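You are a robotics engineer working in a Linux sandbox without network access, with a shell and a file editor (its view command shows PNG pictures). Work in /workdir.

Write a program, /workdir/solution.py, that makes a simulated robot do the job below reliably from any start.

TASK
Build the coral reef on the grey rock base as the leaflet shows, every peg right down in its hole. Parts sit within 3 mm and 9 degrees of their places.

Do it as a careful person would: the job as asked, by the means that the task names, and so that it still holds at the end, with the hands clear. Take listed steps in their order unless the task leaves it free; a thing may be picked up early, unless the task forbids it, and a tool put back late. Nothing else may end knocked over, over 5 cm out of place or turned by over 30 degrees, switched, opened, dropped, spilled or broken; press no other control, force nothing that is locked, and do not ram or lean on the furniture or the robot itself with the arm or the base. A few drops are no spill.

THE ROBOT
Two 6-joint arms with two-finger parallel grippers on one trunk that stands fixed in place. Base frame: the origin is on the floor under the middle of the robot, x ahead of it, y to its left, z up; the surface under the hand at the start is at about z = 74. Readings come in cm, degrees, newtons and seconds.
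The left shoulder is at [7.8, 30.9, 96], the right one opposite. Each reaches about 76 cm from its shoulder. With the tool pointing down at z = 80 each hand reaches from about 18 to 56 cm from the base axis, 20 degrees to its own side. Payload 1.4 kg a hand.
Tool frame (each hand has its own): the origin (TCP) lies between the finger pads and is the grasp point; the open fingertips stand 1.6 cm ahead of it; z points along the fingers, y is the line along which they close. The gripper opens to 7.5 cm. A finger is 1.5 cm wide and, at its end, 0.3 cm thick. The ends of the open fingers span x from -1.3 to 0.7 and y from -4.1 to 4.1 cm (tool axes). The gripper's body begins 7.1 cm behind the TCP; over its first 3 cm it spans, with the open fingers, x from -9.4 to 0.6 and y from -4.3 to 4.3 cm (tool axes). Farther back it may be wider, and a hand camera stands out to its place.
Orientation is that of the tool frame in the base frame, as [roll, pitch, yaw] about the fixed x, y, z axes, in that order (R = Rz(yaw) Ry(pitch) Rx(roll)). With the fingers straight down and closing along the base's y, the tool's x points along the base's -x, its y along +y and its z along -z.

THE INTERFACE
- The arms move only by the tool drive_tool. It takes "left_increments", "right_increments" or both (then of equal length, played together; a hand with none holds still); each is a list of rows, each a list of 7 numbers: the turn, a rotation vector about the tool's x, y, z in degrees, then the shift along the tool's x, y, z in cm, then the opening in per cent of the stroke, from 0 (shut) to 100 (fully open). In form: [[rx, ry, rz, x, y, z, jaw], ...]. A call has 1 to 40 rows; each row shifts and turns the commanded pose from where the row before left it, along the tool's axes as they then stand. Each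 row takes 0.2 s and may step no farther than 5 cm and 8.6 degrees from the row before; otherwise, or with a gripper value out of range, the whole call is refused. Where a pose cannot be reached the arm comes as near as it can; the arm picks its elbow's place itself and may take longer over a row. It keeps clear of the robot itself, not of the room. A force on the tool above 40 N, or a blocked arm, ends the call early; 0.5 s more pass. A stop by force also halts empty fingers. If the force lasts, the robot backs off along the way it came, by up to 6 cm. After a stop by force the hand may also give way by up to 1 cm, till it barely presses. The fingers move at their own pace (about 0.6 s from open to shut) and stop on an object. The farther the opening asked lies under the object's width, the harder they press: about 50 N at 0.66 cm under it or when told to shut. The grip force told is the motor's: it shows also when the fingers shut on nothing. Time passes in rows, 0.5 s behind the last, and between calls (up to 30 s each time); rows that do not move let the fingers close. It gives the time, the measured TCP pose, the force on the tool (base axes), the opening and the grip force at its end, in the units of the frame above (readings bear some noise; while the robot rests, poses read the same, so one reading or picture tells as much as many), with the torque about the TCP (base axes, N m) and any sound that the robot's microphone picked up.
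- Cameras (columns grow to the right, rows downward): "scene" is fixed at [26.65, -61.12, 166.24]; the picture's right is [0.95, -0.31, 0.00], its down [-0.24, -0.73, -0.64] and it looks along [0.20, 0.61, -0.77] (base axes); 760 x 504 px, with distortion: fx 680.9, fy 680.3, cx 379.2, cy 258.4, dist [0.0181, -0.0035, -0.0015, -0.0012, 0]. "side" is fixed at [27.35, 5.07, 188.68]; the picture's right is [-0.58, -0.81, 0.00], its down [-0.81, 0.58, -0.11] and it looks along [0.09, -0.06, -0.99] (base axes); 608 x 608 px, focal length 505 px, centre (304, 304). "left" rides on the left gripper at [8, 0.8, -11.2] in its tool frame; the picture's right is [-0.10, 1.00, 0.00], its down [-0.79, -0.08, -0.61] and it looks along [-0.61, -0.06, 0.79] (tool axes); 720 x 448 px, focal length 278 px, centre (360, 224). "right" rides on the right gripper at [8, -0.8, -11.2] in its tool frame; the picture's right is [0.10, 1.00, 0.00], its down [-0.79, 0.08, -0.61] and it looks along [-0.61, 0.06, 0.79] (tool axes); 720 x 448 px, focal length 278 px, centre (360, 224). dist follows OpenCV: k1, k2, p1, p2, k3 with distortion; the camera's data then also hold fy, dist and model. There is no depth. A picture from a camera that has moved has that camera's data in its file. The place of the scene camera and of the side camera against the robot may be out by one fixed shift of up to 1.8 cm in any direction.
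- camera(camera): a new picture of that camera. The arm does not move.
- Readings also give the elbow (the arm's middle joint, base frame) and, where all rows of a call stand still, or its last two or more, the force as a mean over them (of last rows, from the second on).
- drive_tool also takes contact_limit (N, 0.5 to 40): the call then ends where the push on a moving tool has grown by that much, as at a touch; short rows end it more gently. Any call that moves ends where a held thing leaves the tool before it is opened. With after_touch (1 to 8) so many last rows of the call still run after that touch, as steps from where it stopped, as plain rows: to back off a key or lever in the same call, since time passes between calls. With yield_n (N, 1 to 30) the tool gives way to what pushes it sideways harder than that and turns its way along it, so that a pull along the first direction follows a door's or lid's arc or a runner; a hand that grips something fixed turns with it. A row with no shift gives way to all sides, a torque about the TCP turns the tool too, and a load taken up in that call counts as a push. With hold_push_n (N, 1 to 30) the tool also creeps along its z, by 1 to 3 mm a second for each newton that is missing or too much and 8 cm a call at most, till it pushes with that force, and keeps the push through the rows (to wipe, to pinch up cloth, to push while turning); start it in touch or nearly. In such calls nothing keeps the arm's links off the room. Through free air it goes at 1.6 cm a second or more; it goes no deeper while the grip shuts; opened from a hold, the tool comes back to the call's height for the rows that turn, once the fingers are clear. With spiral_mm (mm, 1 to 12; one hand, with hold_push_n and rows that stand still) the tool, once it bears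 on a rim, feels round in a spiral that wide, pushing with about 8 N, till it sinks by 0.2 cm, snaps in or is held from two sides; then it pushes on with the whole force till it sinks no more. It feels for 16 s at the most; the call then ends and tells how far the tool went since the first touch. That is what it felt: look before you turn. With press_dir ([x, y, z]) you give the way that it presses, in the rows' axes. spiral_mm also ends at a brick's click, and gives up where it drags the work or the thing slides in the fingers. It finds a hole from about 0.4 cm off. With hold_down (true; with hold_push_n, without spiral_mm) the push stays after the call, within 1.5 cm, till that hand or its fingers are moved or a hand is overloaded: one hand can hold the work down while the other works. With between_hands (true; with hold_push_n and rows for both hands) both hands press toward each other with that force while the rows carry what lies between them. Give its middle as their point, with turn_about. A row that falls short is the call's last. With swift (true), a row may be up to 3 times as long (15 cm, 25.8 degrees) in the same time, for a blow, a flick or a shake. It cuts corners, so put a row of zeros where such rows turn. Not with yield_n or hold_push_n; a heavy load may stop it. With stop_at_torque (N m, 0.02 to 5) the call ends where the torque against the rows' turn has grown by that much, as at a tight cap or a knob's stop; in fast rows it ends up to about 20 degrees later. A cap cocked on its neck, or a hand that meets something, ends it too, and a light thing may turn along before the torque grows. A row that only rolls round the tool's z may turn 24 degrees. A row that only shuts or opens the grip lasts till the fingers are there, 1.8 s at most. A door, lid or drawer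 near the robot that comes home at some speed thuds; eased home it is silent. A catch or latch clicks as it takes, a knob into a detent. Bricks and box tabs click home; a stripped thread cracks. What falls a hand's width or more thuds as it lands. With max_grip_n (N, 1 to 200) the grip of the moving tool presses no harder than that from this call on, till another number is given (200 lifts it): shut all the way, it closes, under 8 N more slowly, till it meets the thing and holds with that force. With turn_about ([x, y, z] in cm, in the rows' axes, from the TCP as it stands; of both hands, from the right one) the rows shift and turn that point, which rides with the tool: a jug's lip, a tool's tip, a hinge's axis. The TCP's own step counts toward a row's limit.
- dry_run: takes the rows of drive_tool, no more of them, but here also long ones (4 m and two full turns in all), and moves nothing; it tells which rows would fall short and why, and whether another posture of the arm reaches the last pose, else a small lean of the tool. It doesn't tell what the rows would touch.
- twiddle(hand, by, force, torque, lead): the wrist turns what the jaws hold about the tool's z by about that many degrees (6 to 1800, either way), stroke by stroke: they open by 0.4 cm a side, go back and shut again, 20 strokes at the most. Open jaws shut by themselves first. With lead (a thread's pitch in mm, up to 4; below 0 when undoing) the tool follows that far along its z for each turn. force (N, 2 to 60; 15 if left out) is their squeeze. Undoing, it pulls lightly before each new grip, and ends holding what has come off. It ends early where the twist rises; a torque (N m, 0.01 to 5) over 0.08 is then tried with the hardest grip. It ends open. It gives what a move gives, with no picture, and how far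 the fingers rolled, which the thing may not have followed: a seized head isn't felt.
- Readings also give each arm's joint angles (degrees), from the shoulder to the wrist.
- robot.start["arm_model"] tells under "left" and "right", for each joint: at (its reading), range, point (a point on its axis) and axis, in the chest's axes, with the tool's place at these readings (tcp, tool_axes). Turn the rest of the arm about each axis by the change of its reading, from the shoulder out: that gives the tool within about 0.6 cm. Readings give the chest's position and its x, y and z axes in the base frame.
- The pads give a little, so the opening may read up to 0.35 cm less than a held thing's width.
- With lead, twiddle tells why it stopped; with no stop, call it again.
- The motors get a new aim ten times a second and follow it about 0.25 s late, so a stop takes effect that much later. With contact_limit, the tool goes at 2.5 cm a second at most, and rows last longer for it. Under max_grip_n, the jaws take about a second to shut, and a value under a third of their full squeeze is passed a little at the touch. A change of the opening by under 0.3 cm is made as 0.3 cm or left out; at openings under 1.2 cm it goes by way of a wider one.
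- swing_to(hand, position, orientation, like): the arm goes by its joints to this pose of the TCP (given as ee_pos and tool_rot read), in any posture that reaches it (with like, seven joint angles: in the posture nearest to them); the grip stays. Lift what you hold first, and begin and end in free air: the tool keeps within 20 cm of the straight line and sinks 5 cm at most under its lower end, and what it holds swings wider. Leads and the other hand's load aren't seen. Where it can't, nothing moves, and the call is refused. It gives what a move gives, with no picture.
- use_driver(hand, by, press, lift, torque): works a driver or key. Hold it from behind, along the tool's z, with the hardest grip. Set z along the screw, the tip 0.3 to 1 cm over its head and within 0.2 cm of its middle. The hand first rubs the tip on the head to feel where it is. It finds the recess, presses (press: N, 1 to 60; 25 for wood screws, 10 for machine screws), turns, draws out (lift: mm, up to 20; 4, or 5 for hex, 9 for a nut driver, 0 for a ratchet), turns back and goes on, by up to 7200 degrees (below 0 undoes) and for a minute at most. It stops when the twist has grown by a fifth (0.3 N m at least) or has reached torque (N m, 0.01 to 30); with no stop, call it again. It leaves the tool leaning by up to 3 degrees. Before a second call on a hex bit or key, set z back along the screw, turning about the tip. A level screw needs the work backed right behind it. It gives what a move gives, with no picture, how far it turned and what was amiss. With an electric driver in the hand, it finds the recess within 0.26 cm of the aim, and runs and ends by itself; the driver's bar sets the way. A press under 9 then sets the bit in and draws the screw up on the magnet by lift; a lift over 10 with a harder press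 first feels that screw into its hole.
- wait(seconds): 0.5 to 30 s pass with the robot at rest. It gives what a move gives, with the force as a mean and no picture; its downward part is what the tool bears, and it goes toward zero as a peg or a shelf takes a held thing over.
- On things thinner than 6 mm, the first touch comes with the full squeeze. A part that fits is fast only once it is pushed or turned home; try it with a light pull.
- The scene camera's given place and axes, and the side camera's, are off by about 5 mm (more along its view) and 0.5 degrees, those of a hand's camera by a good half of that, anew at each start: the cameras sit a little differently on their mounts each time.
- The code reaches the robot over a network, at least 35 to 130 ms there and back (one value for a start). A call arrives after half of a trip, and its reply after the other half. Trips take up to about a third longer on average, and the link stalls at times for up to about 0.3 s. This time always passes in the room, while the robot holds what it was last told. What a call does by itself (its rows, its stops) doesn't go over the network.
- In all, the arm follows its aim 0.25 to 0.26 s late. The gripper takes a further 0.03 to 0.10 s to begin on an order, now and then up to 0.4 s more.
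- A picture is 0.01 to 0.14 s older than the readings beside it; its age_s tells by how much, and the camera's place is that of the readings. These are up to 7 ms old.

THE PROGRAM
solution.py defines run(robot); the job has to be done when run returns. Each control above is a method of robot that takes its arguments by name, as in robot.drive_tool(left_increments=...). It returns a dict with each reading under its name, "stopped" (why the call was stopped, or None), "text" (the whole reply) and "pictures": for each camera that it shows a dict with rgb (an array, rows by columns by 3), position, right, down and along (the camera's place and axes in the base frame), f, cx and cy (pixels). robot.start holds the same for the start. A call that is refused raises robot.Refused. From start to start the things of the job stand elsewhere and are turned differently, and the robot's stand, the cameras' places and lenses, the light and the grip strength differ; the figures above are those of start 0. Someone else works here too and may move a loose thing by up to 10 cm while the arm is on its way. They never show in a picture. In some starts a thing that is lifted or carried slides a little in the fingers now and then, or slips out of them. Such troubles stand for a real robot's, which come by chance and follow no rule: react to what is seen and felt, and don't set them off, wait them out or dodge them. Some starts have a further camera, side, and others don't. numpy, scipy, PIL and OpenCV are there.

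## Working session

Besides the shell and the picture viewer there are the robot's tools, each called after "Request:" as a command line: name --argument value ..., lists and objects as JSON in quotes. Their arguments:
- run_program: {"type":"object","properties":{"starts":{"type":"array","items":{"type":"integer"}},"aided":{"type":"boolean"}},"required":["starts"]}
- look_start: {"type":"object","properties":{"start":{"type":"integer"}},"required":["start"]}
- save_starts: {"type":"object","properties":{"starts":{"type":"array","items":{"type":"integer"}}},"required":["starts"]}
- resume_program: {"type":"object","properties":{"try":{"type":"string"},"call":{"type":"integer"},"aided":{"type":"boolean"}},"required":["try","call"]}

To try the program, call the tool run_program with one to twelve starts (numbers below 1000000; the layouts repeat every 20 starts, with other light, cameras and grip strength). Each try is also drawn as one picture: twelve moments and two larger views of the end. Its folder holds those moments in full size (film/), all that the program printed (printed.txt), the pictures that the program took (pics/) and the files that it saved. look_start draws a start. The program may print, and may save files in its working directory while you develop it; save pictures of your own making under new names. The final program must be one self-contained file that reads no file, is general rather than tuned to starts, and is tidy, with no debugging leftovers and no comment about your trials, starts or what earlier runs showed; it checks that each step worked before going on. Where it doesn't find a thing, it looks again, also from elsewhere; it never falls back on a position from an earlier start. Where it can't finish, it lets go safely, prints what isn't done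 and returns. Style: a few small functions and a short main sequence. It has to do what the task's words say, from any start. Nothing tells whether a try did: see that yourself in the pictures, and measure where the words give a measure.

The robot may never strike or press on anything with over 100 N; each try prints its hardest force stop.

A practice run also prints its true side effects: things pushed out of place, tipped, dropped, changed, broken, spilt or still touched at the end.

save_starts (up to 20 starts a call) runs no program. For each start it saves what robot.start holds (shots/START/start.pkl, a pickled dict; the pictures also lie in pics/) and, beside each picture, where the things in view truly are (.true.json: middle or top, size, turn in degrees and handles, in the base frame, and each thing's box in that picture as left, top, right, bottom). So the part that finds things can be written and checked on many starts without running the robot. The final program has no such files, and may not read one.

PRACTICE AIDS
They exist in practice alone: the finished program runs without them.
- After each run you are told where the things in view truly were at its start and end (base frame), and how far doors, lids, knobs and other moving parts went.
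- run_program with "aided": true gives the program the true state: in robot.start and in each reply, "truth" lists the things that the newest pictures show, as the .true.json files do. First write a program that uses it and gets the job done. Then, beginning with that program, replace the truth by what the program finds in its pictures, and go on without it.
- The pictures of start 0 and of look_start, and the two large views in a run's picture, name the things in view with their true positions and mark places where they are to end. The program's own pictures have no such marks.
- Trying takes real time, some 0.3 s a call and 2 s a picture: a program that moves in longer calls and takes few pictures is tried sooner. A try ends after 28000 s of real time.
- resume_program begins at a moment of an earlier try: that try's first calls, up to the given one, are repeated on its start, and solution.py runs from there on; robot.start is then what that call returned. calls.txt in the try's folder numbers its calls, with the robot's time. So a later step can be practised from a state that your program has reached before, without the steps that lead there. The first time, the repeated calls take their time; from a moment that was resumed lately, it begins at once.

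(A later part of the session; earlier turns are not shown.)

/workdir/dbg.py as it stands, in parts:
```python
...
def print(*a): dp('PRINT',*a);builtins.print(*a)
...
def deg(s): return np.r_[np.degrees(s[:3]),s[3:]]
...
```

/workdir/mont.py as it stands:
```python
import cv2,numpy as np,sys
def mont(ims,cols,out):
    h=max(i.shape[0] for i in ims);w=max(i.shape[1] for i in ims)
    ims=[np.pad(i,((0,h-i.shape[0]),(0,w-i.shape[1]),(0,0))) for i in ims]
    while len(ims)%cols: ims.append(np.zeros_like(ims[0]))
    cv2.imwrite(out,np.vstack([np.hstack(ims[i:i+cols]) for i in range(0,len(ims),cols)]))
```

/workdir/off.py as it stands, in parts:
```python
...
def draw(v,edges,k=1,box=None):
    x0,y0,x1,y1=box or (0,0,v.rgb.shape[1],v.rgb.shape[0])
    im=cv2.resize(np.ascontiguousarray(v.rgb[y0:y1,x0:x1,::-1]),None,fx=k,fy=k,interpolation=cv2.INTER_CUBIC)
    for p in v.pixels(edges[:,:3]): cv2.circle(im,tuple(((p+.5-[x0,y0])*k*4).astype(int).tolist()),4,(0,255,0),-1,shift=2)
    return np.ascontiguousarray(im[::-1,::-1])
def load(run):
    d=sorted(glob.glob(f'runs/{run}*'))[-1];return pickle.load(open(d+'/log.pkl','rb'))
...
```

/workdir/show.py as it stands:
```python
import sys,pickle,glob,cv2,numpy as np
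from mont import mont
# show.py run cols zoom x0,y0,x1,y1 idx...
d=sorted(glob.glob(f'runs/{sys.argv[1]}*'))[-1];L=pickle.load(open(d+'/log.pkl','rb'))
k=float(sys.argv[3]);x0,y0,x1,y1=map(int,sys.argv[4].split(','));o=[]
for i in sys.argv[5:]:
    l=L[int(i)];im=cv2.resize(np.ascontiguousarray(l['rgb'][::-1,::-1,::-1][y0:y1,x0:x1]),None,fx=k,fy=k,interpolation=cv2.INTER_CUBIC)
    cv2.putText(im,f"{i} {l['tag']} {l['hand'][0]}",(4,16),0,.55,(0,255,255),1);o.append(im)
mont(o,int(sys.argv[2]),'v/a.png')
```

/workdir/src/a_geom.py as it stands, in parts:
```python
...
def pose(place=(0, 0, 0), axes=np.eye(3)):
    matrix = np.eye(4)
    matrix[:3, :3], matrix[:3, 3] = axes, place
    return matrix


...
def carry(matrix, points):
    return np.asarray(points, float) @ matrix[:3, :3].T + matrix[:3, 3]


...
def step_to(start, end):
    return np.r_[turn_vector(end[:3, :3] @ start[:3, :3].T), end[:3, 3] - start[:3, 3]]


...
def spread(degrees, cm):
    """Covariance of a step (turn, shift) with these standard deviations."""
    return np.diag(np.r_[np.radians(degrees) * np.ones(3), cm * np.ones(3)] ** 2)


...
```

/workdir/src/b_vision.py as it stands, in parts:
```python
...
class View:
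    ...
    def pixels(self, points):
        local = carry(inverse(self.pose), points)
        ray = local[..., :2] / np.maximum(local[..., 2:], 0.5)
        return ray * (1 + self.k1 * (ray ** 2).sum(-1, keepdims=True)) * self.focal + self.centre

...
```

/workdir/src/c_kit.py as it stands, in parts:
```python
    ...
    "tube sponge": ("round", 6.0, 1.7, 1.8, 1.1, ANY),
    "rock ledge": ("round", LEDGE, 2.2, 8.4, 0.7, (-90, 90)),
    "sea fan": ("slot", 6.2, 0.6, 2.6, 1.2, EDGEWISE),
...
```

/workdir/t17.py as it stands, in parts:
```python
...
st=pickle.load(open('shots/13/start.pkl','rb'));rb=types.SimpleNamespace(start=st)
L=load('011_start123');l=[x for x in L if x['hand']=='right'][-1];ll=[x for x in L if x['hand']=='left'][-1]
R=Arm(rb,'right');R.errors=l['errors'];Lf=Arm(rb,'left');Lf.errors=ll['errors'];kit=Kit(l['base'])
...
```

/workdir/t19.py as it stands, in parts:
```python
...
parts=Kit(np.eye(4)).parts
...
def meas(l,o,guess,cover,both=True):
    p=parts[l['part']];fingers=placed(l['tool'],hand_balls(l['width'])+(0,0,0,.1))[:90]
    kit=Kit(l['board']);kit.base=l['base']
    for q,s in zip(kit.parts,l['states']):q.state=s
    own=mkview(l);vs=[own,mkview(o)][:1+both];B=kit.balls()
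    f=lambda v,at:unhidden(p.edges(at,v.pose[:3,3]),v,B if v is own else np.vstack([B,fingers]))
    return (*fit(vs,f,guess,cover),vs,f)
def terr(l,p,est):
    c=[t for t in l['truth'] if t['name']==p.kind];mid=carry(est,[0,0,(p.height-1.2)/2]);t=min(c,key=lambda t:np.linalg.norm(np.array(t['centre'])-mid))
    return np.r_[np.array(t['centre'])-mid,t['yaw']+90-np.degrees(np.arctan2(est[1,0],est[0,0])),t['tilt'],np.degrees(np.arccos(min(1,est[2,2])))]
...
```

```bash
cd /workdir && cat > t20.py <<'EOF'
__name__='x';exec(open('t19.py').read())
W=[]
for run in sorted(glob.glob('runs/009_*')+glob.glob('runs/011_*')):
    run=run[5:]
    L=pickle.load(open(f'runs/{run}/log.pkl','rb'))
    for i,l in enumerate(L[:-1]):
        if not(l.get('part') is not None and L[i+1].get('hand') not in(None,l['hand']) and l['tag'] in('over','place') and L[i+1]['tag'] in('obs','place')):continue
        o=L[i+1];p=parts[l['part']];at=l['tool']@l['held']
        f,left,hits,share,vs,fn=meas(l,o,at,spread(4,.25));s=deg(step_to(at,f));tip=np.linalg.norm((carry(f,(0,0,-1.2))-carry(at,(0,0,-1.2)))[:2])
        W.append((tip,np.linalg.norm(s[:2]),run,i,p.kind,s,hits,share,terr(l,p,f) if l['truth'] else '',(vs,fn,f) if tip>.17 or np.linalg.norm(s[:2])>4.3 or (run=='011_start123' and i==6) else None))
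        if p.kind=='rock ledge' and l['truth']:print(run,s,terr(l,p,f))
print(len(W),np.percentile([w[0] for w in W],[50,90,99]))
o=[]
for w in sorted([w for w in W if w[-1]],key=lambda w:-w[0]):
    print('%.2f %.1f'%w[:2],*w[2:7],'%.2f'%w[7],w[8]);vs,fn,f=w[-1]
    for v in vs:
        c=v.pixels(carry(f,(0,0,.3))).astype(int);h=int(278*2.6/np.linalg.norm(v.pose[:3,3]-f[:3,3]));im=draw(v,fn(v,f),220/(2*h),(max(0,c[0]-h),max(0,c[1]-h),c[0]+h,c[1]+h));cv2.putText(im,f'{w[2][9:]} {w[3]}',(2,14),0,.5,(0,255,255),1);o.append(im)
mont(o[:32],8,'v/a.png')
EOF
python3 t20.py
```

```text
009_start0 [-0.37 -0.65  0.03  0.02 -0.15 -0.05] [0.07 0.04 0.02 0.36 2.   1.08]
009_start1 [ 0.58  0.8   0.1  -0.04 -0.14 -0.23] [-0.12  0.02  0.06  0.07  3.    2.46]
009_start10 [-0.21  0.04  0.11  0.   -0.13 -0.03] [ 0.06 -0.    0.02  0.37  2.    1.96]
009_start11 [-0.08 -0.16 -0.02  0.   -0.1  -0.04] [-0.03 -0.04  0.04  0.33  2.    1.99]
009_start12 [-3.05  0.09 -1.41  0.06 -0.36 -0.45] [ 1.45 -0.01  1.34 -0.09  1.    1.89]
009_start14 [-0.2  -0.16  0.01  0.01 -0.03  0.01] [ 0.02 -0.04  0.01  0.36  2.    1.71]
009_start3 [-0.12  0.19  0.07 -0.01 -0.07 -0.04] [ 0.05 -0.03  0.1   0.27  2.    2.22]
009_start4 [-0.05  0.    0.12  0.   -0.06 -0.03] [ 0.02 -0.09  0.   -0.71  2.    2.07]
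009_start6 [ 0.22 -0.07  0.11  0.01  0.01 -0.02] [ 0.03  0.    0.01 -0.75  3.    2.85]
009_start7 [-0.04  0.34  0.18 -0.   -0.07 -0.02] [ 0.04 -0.14  0.01  0.13  2.    2.51]
009_start8 [-0.22 -0.22  0.04  0.   -0.15 -0.06] [ 1.   -0.04  0.93  0.43  1.    1.44]
009_start9 [-0.15 -0.77 -0.14  0.02  0.    0.03] [-0.03 -0.08  0.03  0.27  3.    1.2 ]
302 [0.08 0.16 0.37]
0.43 3.0 009_start12 49 rock ledge [-3.05  0.09 -1.41  0.06 -0.36 -0.45] 74 0.52 [ 1.45 -0.01  1.34 -0.09  1.    1.89]
0.40 0.7 011_start19 46 rock ledge [ 0.56  0.36  0.67  0.21 -0.36 -0.12] 55 0.57 
0.38 1.8 011_start4365 46 rock ledge [-0.79 -1.64 -0.08  0.08 -0.34 -0.12] 86 0.63 
0.37 3.8 009_start9 79 sea urchin [ 3.71  0.88 -1.97 -0.32  0.08  0.25] 63 0.67 [ 0.03  0.03 -0.08  2.09  1.    3.6 ]
0.31 1.8 009_start1 81 sea urchin [ 1.76  0.56  1.07 -0.29 -0.07  0.21] 62 0.67 [ 0.1  -0.06 -0.03 -0.92  0.    2.03]
0.28 3.5 009_start7 81 sea urchin [ 3.49  0.34 -1.45 -0.25  0.03  0.17] 73 0.76 [ 0.03 -0.07 -0.1   1.72  1.    3.93]
0.27 1.6 011_start249 49 rock ledge [-0.41  1.53  2.62 -0.01 -0.26  0.02] 105 0.73 
0.25 1.4 011_start88811 78 sea urchin [ 1.38  0.33 -0.51 -0.25 -0.01  0.16] 61 0.72 
0.24 6.2 009_start1 97 sea anemone [-6.   -1.41  1.15 -0.12 -0.1   0.18] 76 0.71 [ 0.05 -0.06  0.02  0.3   7.    6.38]
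0.23 3.2 009_start10 81 sea urchin [ 2.85  1.36 -0.78 -0.19  0.03  0.11] 73 0.79 [0.05 0.02 0.02 1.06 0.   2.8 ]
0.23 3.3 009_start8 81 sea urchin [ 3.19 -0.9  -1.   -0.23  0.04  0.27] 81 0.88 [ 0.08 -0.09 -0.05  1.4   4.    3.47]
0.23 2.9 011_start523454 78 sea urchin [ 2.7   1.06 -0.01 -0.2   0.02  0.13] 62 0.69 
0.23 0.5 011_start70007 81 sea urchin [-0.12  0.5   1.83 -0.21  0.04  0.16] 80 0.80 
0.23 5.2 011_start249 81 sea urchin [ 5.17  0.72 -2.37 -0.17  0.02  0.05] 63 0.65 
0.22 1.4 009_start0 81 sea urchin [ 1.4  -0.19 -0.69 -0.22  0.02  0.18] 68 0.72 [ 0.06 -0.05 -0.1   0.9   0.    1.64]
0.21 0.2 011_start15 78 sea urchin [ 0.19  0.12 -1.38 -0.21 -0.    0.19] 84 0.88 
0.21 0.3 011_start17 50 rock ledge [-0.25  0.05 -0.02 -0.01 -0.2  -0.06] 86 0.66 
0.20 3.3 011_start18 51 sea fan [-2.65 -1.97  0.3  -0.02 -0.14  0.06] 69 0.69 
0.20 1.4 009_start12 38 tube sponge [-1.42  0.29 -0.76 -0.16 -0.07  0.06] 35 0.52 [ 0.16 -0.03 -0.05  0.38  1.    1.83]
0.19 1.5 009_start0 38 tube sponge [-1.46  0.24 -0.37 -0.16 -0.07  0.04] 40 0.56 [ 0.19 -0.14 -0.06 -0.2   1.    1.6 ]
0.19 1.9 011_start15 46 rock ledge [-0.11 -1.89 -0.07  0.07 -0.15 -0.02] 66 0.62 
0.18 1.5 009_start7 30 tube sponge [ 1.04 -1.14 -1.97 -0.16  0.1   0.12] 55 0.82 [ 0.02 -0.09 -0.03  2.13  0.    1.43]
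0.17 0.8 011_start123 74 staghorn coral [-0.16  0.8   0.71 -0.12  0.11  0.12] 68 0.81 
0.17 1.6 011_start88811 62 staghorn coral [ 1.54  0.33 -1.4  -0.13  0.08  0.07] 69 0.83 
0.17 1.6 009_start9 65 staghorn coral [-0.02  1.64 -1.9  -0.12 -0.07  0.06] 57 0.73 [-0.13  0.02  0.06  1.46  1.    1.05]
0.17 2.3 009_start11 81 sea urchin [ 2.28  0.06 -0.4  -0.16  0.02  0.11] 62 0.69 [-0.02  0.07  0.    0.68  1.    2.2 ]
0.11 5.6 011_start123 9 cup coral [ 4.87 -2.78  1.82 -0.01 -0.01  0.1 ] 66 0.77 
0.08 5.6 011_start123 6 cup coral [ 4.74 -3.01  1.3  -0.06 -0.01  0.11] 59 0.70 
```

View /workdir/v/a.png

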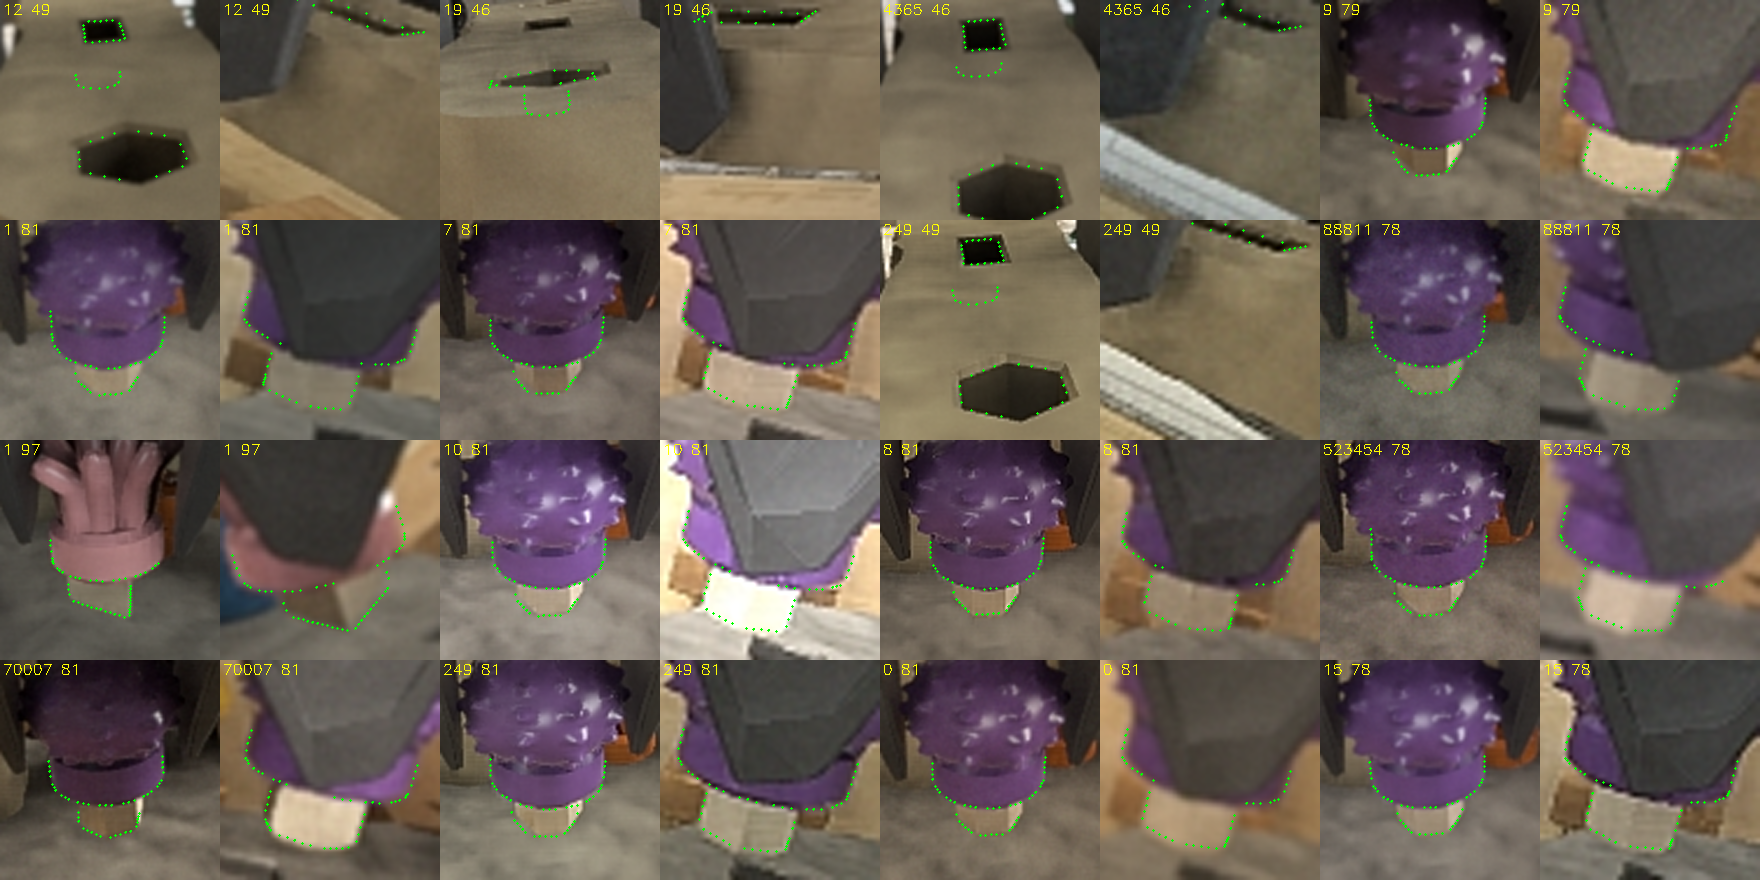

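```bash
cd /workdir && for s in 8 12; do grep -A28 "^rock ledge" runs/009_start$s/out.txt | grep -E "true-est|down \[" | sed -E 's/innov \[[^]]*\]//' | cut -c1-210; echo; done; grep -h -A8 "^sea urchin" runs/009_*/out.txt | grep " lift l True" | sed -E 's/.*true-est//' | head -6
```

```text
   look 45 lift l False 33 0.87  true-est [ 0.06 -0.2  -0.35] yaw 0.4 tilt 8 (est 1.0)
   look 46 lift l False 33 0.87  true-est [ 0.05 -0.18 -0.39] yaw 2.4 tilt 10 (est 1.1)
   look 47 lift l True 31 0.58  true-est [ 0.14 -0.19 -0.06] yaw 3.4 tilt 9 (est 1.8)
   look 48 snap l True 33 0.63  true-est [ 0.06 -0.17 -0.09] yaw -2.2 tilt 9 (est 5.9)
   ledge fit 55 0.9821428571428571 [-5.19 -0.76 -2.29  0.12 -0.23 -0.25] [0.21 0.92 0.14 0.03 0.09 0.03] true-est [-0.05  0.01  0.16] yaw -0.5 tilt 9 (est 7.8)
   look 49 over l False 33 0.63  true-est [ 1.   -0.19  0.87] yaw 0.5 tilt 1 (est 1.7)
       true-est [ 0.2   0.01 -0.13] yaw 0.5 tilt 1 (est 1.7)
   ledge fit 77 0.7064220183486238 [-0.36 -0.39 -0.03  0.01 -0.2  -0.09] [0.11 0.91 0.14 0.03 0.03 0.01] true-est [ 0.19  0.21 -0.05] yaw 0.5 tilt 1 (est 1.3)
   look 51 hover l True 66 0.79  true-est [0.   0.06 0.06] yaw 0.1 tilt 1 (est 1.2)
   down [ 1.52  1.28  1.02  0.81  0.4   0.1  -0.09 -0.12 -0.15 -0.21]
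   END rock ledge true-est [ 0.1  -0.06  0.  ] yaw 1.0 tilt 0 (est 0.0)

   look 45 lift l False 19 0.50  true-est [ 0.13 -0.31 -0.28] yaw 0.3 tilt 8 (est 1.1)
   look 46 lift l False 19 0.50  true-est [ 0.11 -0.08 -0.39] yaw 1.7 tilt 10 (est 1.5)
   look 47 lift l True 45 0.60  true-est [ 0.18 -0.12 -0.16] yaw 5.6 tilt 10 (est 0.7)
   look 48 snap l True 36 0.47  true-est [-0.04 -0.09 -0.17] yaw -2.0 tilt 10 (est 9.3)
   ledge fit 32 0.5714285714285714 [-2.21  1.52 -1.81  0.05  0.12 -0.3 ] [0.32 1.51 0.21 0.06 0.19 0.05] true-est [-0.1  -0.23  0.12] yaw -0.4 tilt 10 (est 7.8)
   look 49 over l False 36 0.47  true-est [ 1.51 -0.34  0.89] yaw -1.6 tilt 1 (est 2.1)
       true-est [ 0.31 -0.14 -0.51] yaw -1.6 tilt 2 (est 2.1)
   ledge fit 68 0.6071428571428571 [-3.03  0.41 -1.38  0.05 -0.36 -0.45] [0.09 0.96 0.16 0.04 0.02 0.01] true-est [ 0.26  0.19 -0.06] yaw -0.1 tilt 2 (est 2.1)
   look 51 hover l False 36 0.47  true-est [0.51 0.21 0.2 ] yaw 0.2 tilt 0 (est 0.1)
   down [1.62 1.46 1.15 0.98 0.92 0.91 0.87]
   END rock ledge true-est [0.2 0.1 1.1] yaw 0.0 tilt 12 (est 0.0)

 [-0.11 -0.04  0.  ] yaw 0.2 tilt 0 (est 0.4)
 [ 0.17 -0.11 -0.05] yaw 0.1 tilt 1 (est 0.5)
 [-0.05 -0.01 -0.04] yaw -0.0 tilt 0 (est 0.3)
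 [ 0.04 -0.01 -0.01] yaw 0.1 tilt 1 (est 0.8)
 [ 0.06 -0.14 -0.03] yaw -0.1 tilt 1 (est 0.6)
 [-0.25 -0.1  -0.01] yaw 0.1 tilt 0 (est 0.3)
```

```bash
cd /workdir && grep -h " False " runs/011_*/out.txt | awk '{print $5,$6}' | sort | uniq -c; for s in 19 4365 249; do awk '/^rock ledge call/{n=NR} {a[NR]=$0} END{for(i=n;i<n+22&&a[i]!~/^sea fan/;i++)print a[i]}' runs/011_start$s/out.txt | cut -c1-150 | tail -13; echo; done; python3 show.py 009_start12 3 0.75 0,0,720,448 45 48 49 50 51 52
```

```text
      7 pick l
   look 43 c 249 pick l True 52 0.76 innov [-0.07  0.03 -0.07 -0.04 -0.05  0.03] w 6.21 
   settle 255 F [-2.8, -0.2, 0.3] w 6.21 off [-0.01 -0.46 -0.21  0.18  0.02  0.33]
   look 44 c 258 pick l False 52 0.76 innov [-0.07  0.03 -0.07 -0.04 -0.05  0.03] w 4.91 
   look 45 c 267 pick l True 44 0.71 innov [ 0.37  0.28  0.16 -0.09  0.1  -0.19] w 4.43 
   measure None [ 1.02  0.17 -2.06 -0.03  0.19 -0.32] 
   look 46 c 270 place l True 59 0.88 innov [-0.16 -0.23  0.3   0.19  0.25 -0.  ] w 4.43 
   look 47 c 272 place r True 179 0.89 innov [ 0.07  0.1  -0.2  -0.02 -0.09 -0.11] w 5.32 
   measure None [ 0.16  1.59  0.1   0.   -0.42 -0.09] 
   settle 273 F [3.1, 0.6, -3.2] w 4.43 off [-0.11 -0.01 -0.09  0.14 -0.07  0.24]
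   look 48 c 277 place l True 68 0.82 innov [-0.09 -0.16  0.01  0.06  0.04  0.03] w 4.43 
   hover 279 F [-0.2, 0.6, -2.3] w 4.43 off [-0.01  0.35 -0.11 -0.17 -0.04  1.27]
   down -0.06 288 F [-0.2, 0.5, -1.0] w 4.43 off [-0.11  0.28 -0.03  0.07 -0.07 -0.04]
   look 49 c 290 place l True 42 0.76 innov [-0.02 -0.12  0.05  0.05  0.    0.06] w 6.13 

   look 43 c 244 pick l True 39 0.65 innov [ 0.06 -0.04  0.09  0.02 -0.    0.02] w 6.12 
   settle 250 F [2.7, -0.1, 0.3] w 6.12 off [ 0.25 -0.08  0.15  0.02  0.04 -0.09]
   look 44 c 253 pick l True 29 0.83 innov [ 0.4  -0.27  0.14  0.14  0.17 -0.08] w 4.87 
   look 45 c 262 pick l True 25 0.42 innov [-0.04  0.27  0.06 -0.09 -0.05 -0.11] w 4.39 
   measure None [-7.13  0.53 -2.37 -0.    0.27 -0.43] 
   look 46 c 265 place l True 56 0.61 innov [ 0.01  0.17  0.21 -0.02  0.08 -0.  ] w 4.39 
   look 47 c 267 place r True 194 0.90 innov [-0.26 -0.05 -0.08  0.02 -0.1  -0.09] w 5.3 
   measure None [-0.85 -1.35 -0.16  0.06 -0.36 -0.12] 
   settle 269 F [2.3, 0.2, -2.0] w 4.39 off [-0.17 -0.67 -0.09  0.13 -0.06  0.33]
   look 48 c 273 place l True 41 0.53 innov [ 0.06  0.02  0.05  0.    0.03 -0.02] w 4.39 
   hover 275 F [-0.7, -0.5, -2.8] w 4.39 off [ 0.07  0.06  0.01  0.04 -0.02  1.6 ]
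   down -0.03 284 F [-0.9, -1.0, -1.5] w 4.39 off [-0.23  0.04  0.11  0.   -0.01 -0.01]
   look 49 c 286 place l True 67 0.53 innov [-0.16  0.04  0.08  0.02 -0.04  0.  ] w 6.19 

   look 46 c 264 pick l True 73 0.78 innov [-0.05 -0.17 -0.17  0.05  0.09  0.  ] w 6.12 
   settle 267 F [-1.8, -0.7, 0.7] w 6.12 off [-0.03 -0.01  0.01 -0.09  0.01  0.08]
   look 47 c 270 pick l False 73 0.78 innov [-0.05 -0.17 -0.17  0.05  0.09  0.  ] w 4.99 
   look 48 c 280 pick l True 43 0.66 innov [ 0.21  0.3   0.19 -0.08  0.02 -0.14] w 4.44 
   measure None [-8.75 -3.45 -3.78  0.17 -0.42 -0.22] 
   look 49 c 283 place l True 52 0.63 innov [ 0.11  0.11  0.2  -0.03  0.08 -0.01] w 4.38 
   look 50 c 285 place r True 209 0.95 innov [-0.67 -0.19 -0.13  0.05 -0.24 -0.25] w 5.32 
   measure None [-0.42  1.53  2.6  -0.01 -0.26  0.01] 
   settle 287 F [2.0, 0.3, -2.3] w 4.38 off [ 0.09 -0.08  0.14 -0.06  0.03  0.16]
   look 51 c 291 place l True 56 0.70 innov [ 0.05  0.02  0.09 -0.    0.03  0.03] w 4.38 
   hover 293 F [1.6, 0.2, -3.5] w 4.38 off [ 0.08  0.11 -0.07 -0.01  0.    1.41]
   down 0.01 302 F [0.1, 0.3, -1.0] w 4.38 off [-0.12 -0.13 -0.09  0.02 -0.09  0.04]
   look 52 c 304 place l True 113 0.89 innov [-0.1   0.06  0.11 -0.01  0.05 -0.03] w 6.18 
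```

View /workdir/v/a.png

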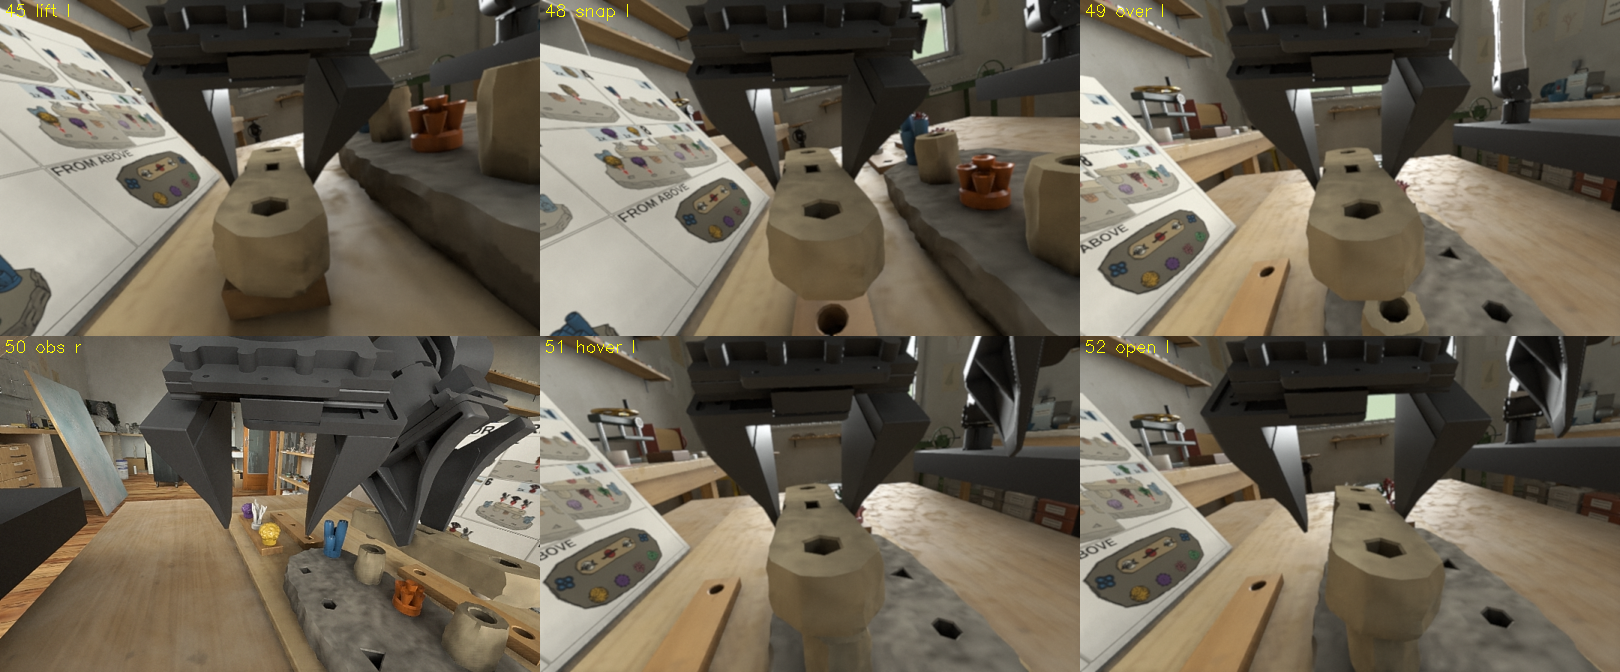

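```bash
cd /workdir && wc -l src/*.py && cat src/a_geom.py src/b_vision.py
```

```text
   68 src/a_geom.py
  152 src/b_vision.py
  210 src/c_kit.py
  167 src/d_arm.py
  120 src/e_plan.py
  190 src/f_work.py
  907 total
from itertools import product

import cv2
import numpy as np
from scipy.optimize import least_squares
from scipy.spatial import cKDTree
from scipy.spatial.distance import cdist
from scipy.spatial.transform import Rotation

UP = np.array([0.0, 0.0, 1.0])


# ---------------------------------------------------------------- poses (cm, 4 x 4 matrices)

def turn(vector):
    return Rotation.from_rotvec(vector).as_matrix()


def turn_vector(matrix):
    return Rotation.from_matrix(matrix[:3, :3]).as_rotvec()


def pose(place=(0, 0, 0), axes=np.eye(3)):
    matrix = np.eye(4)
    matrix[:3, :3], matrix[:3, 3] = axes, place
    return matrix


def flat(x, y, z=0.0, yaw=0.0):
    return pose((x, y, z), turn(np.radians(yaw) * UP))


def inverse(matrix):
    return pose(-matrix[:3, :3].T @ matrix[:3, 3], matrix[:3, :3].T)


def carry(matrix, points):
    return np.asarray(points, float) @ matrix[:3, :3].T + matrix[:3, 3]


def nudged(matrix, step):
    """The pose turned about its own origin by step[:3] and shifted by step[3:], in the outer axes."""
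    return pose(matrix[:3, 3] + step[3:], turn(step[:3]) @ matrix[:3, :3])


def step_to(start, end):
    return np.r_[turn_vector(end[:3, :3] @ start[:3, :3].T), end[:3, 3] - start[:3, 3]]


def raised(matrix, height):
    return pose((0, 0, height)) @ matrix


def tool_axes(heading, tilt, side=0.0):
    """Fingers down, tilted towards a heading, then rolled about the tool's x."""
    heading, tilt, side = np.radians([heading, tilt, side])
    return turn([0, 0, heading]) @ turn([0, np.pi - tilt, 0]) @ turn([side, 0, 0])


def spread(degrees, cm):
    """Covariance of a step (turn, shift) with these standard deviations."""
    return np.diag(np.r_[np.radians(degrees) * np.ones(3), cm * np.ones(3)] ** 2)


def unit(vectors):
    return vectors / np.maximum(np.linalg.norm(vectors, axis=-1, keepdims=True), 1e-9)


# ---------------------------------------------------------------- fitting outlines to pictures
# An outline is an array with one row a point: place (3), outward direction (3), direction along
# the edge (3) and the mix of log red, green and blue that rises outward across the edge (3).
# A mix of zeros stands for any change of colour.

def contrast(change, mix):
    any_change = 0.6 * np.sqrt(np.einsum("...c,...c", change, change)) * ~mix.any(-1)
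    return np.einsum("...c,...c", change, mix.astype(np.float32)) + any_change


class View:
    """A picture with its camera."""

    def __init__(self, picture):
        self.rgb = picture["rgb"]
        self.log = np.log(self.rgb.astype(np.float32) + 20)
        axes = np.array([picture["right"], picture["down"], picture["along"]]).T
        self.pose = pose(picture["position"], Rotation.from_matrix(axes).as_matrix())
        self.focal = np.array([picture["f"], picture.get("fy", picture["f"])])
        self.centre = np.array([picture["cx"], picture["cy"]]) - 0.5
        self.k1 = picture.get("dist", [0])[0]
        self.clear = np.ones(self.rgb.shape[:2], np.uint8)
        self.slopes = {}

    def pixels(self, points):
        local = carry(inverse(self.pose), points)
        ray = local[..., :2] / np.maximum(local[..., 2:], 0.5)
        return ray * (1 + self.k1 * (ray ** 2).sum(-1, keepdims=True)) * self.focal + self.centre

    def on_level(self, pixels, height):
        ray = (np.asarray(pixels, float) - self.centre) / self.focal
        ray = ray / (1 + self.k1 * (ray ** 2).sum(-1, keepdims=True))
        ray = np.c_[ray, np.ones(len(ray))] @ self.pose[:3, :3].T
        return self.pose[:3, 3] + ray * (height - self.pose[2, 3]) / np.minimum(ray[:, 2:], -0.01)

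    def shows(self, points):
        at = np.rint(self.pixels(points)).astype(int)
        size = np.array(self.clear.shape[::-1])
        inside = ((at > 3) & (at < size - 4)).all(1) & (carry(inverse(self.pose), points)[:, 2] > 2)
        at = np.clip(at, 0, size - 1)
        return inside & (self.clear[at[:, 1], at[:, 0]] > 0)

    def slope(self, blur):
        if blur not in self.slopes:
            soft = cv2.GaussianBlur(self.log, (0, 0), blur)
            self.slopes[blur] = [g * np.float32(2.5 * blur) for g in np.gradient(soft, axis=(1, 0))]
        return self.slopes[blur]

    def trace(self, edges, about):
        """Pixels of an outline, their normals, and how they move when the outline is nudged about a point."""
        points = edges[:, :3]
        at = self.pixels(points)
        rate = np.stack([(self.pixels(points + 0.01 * axis) - at) / 0.01 for axis in np.eye(3)], -1)
        normal = unit(np.einsum("nij,nj->ni", rate, edges[:, 6:9]))[:, ::-1] * [1, -1]
        normal *= np.sign(np.einsum("ni,nij,nj->n", normal, rate, edges[:, 3:6]))[:, None]
        return at, normal, np.concatenate([np.cross((points - about)[:, None], rate), rate], -1)

    def find_edges(self, at, normal, mix, reach):
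        """How far along each normal the edge lies, and how strong it is."""
        steps = np.arange(-reach - 1, reach + 1.1, 0.5)
        line = at[:, None] + normal[:, None] * steps[:, None]
        across = (normal[:, ::-1] * [1, -1])[:, None]
        level = sum(sample(self.log, line + k * across) for k in (-1, 0, 1)) / 3
        rise, steps = contrast(level[:, 2:] - level[:, :-2], mix[:, None]), steps[1:-1]
        best = (rise * np.exp(-0.5 * (steps / (reach + 0.5)) ** 2))[:, 1:-1].argmax(1) + 1
        before, peak, after = (rise[np.arange(len(at)), best + k] for k in (-1, 0, 1))
        finer = np.clip(0.5 * (before - after) / np.minimum(before - 2 * peak + after, -1e-9), -1, 1)
        return steps[best] + 0.5 * finer, peak * (peak >= before) * (peak >= after)


def Sight(camera):
    """What a hand camera at this pose would show."""
    right, down, along, position = camera[:3].T
    view = View(dict(rgb=np.zeros((448, 720, 1)), position=position, right=right, down=down, along=along,
                     f=278, cx=360, cy=224))
    view.clear[215:, 150:570] = 0
    return view


def sample(image, pixels):
    return cv2.remap(image, pixels.astype(np.float32), None, cv2.INTER_LINEAR, borderMode=cv2.BORDER_REPLICATE)


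def moved(matrix, edges):
    axes = matrix[:3, :3].T
    return np.c_[carry(matrix, edges[:, :3]), edges[:, 3:6] @ axes, edges[:, 6:9] @ axes, edges[:, 9:]]


def outline(points, outward, along, mix):
    points = np.asarray(points, float)
    return np.hstack([points] + [np.broadcast_to(part, points.shape) for part in (outward, along, mix)])


def line(start, end, outward, mix, count):
    start, end = np.array(start, float), np.array(end, float)
    share = (np.arange(count)[:, None] + 1) / (count + 1)
    return outline(start + share * (end - start), outward, unit(end - start), mix)


def rough_step(sights, about, cover):
    """The nudge, out of many drawn from its covariance, that lays the outlines best on edges."""
    traces = []
    for view, edges in sights:
        edges = edges[::1 + len(edges) // 160]
        traces.append((view, edges[:, 9:], *view.trace(edges, about)))
    scatter = max(np.median(np.einsum("nij,jk,nik->n", rate, cover, rate)) for *_, rate in traces) ** 0.5
    root, rng = np.linalg.cholesky(cover), np.random.default_rng(0)
    draws = 1.3 * rng.normal(size=(int(np.clip(150 * scatter ** 2, 1500, 16000)), 6))
    for blur in (3.0, 2.0, 1.4, 1.0):
        score = -0.6 * (draws ** 2).sum(1)
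        for view, mix, at, normal, rate in traces:
            where = at + (draws @ root.T @ rate.reshape(-1, 6).T).reshape(len(draws), -1, 2)
            change = sum(sample(slope, where) * normal[:, [k]].astype(np.float32)
                         for k, slope in enumerate(view.slope(blur)))
            score += np.tanh(np.maximum(contrast(change, mix), -0.05) / 0.4).sum(1)
        best = draws[np.argsort(-score)[:40]]
        draws = np.vstack([best, np.repeat(best, 30, 0) + rng.normal(size=(1200, 6)) * min(0.5, 0.7 * blur / scatter)])
    return root @ best[0]


def fit(views, edges_in, guess, cover, rough=True):
    """Fits a thing's pose to pictures; edges_in(view, pose) gives the outline that a view should show.

    Returns the pose, its covariance, the number of outline points found and their share of all.
    """
    found, left, hits, total = guess, cover, 0, 0
    for reach in (None, 3, 2, 2, 1.5)[not rough:]:
        sights = [(view, edges) for view in views if len(edges := edges_in(view, found))]
        if not sights:
            return guess, cover, 0, 0.0
        if reach is None:
            found = nudged(found, rough_step(sights, found[:3, 3], cover))
            continue
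        rows, gaps, strong = [], [], []
        for view, edges in sights:
            at, normal, rate = view.trace(edges, found[:3, 3])
            gap, strength = view.find_edges(at, normal, edges[:, 9:], reach)
            rows.append(np.einsum("ni,nij->nj", normal, rate))
            gaps.append(gap)
            strong.append(np.clip((strength - 0.03) / 0.15, 0, 1))
        rows, gaps, strong = np.vstack(rows), np.concatenate(gaps), np.concatenate(strong)
        step, prior = np.zeros(6), np.linalg.inv(cover)
        for _ in range(4):
            miss = gaps - rows @ step
            weight = strong / (1 + (miss / (0.4 * reach)) ** 2) ** 2 / 0.8 ** 2
            left = np.linalg.inv(prior + rows.T * weight @ rows)
            step = left @ (rows.T * weight @ gaps + prior @ step_to(found, guess))
        found = nudged(found, step)
        hits, total = int(((abs(miss) < 0.9) & (strong > 0)).sum()), len(gaps)
    return found, left, hits, hits / total
```

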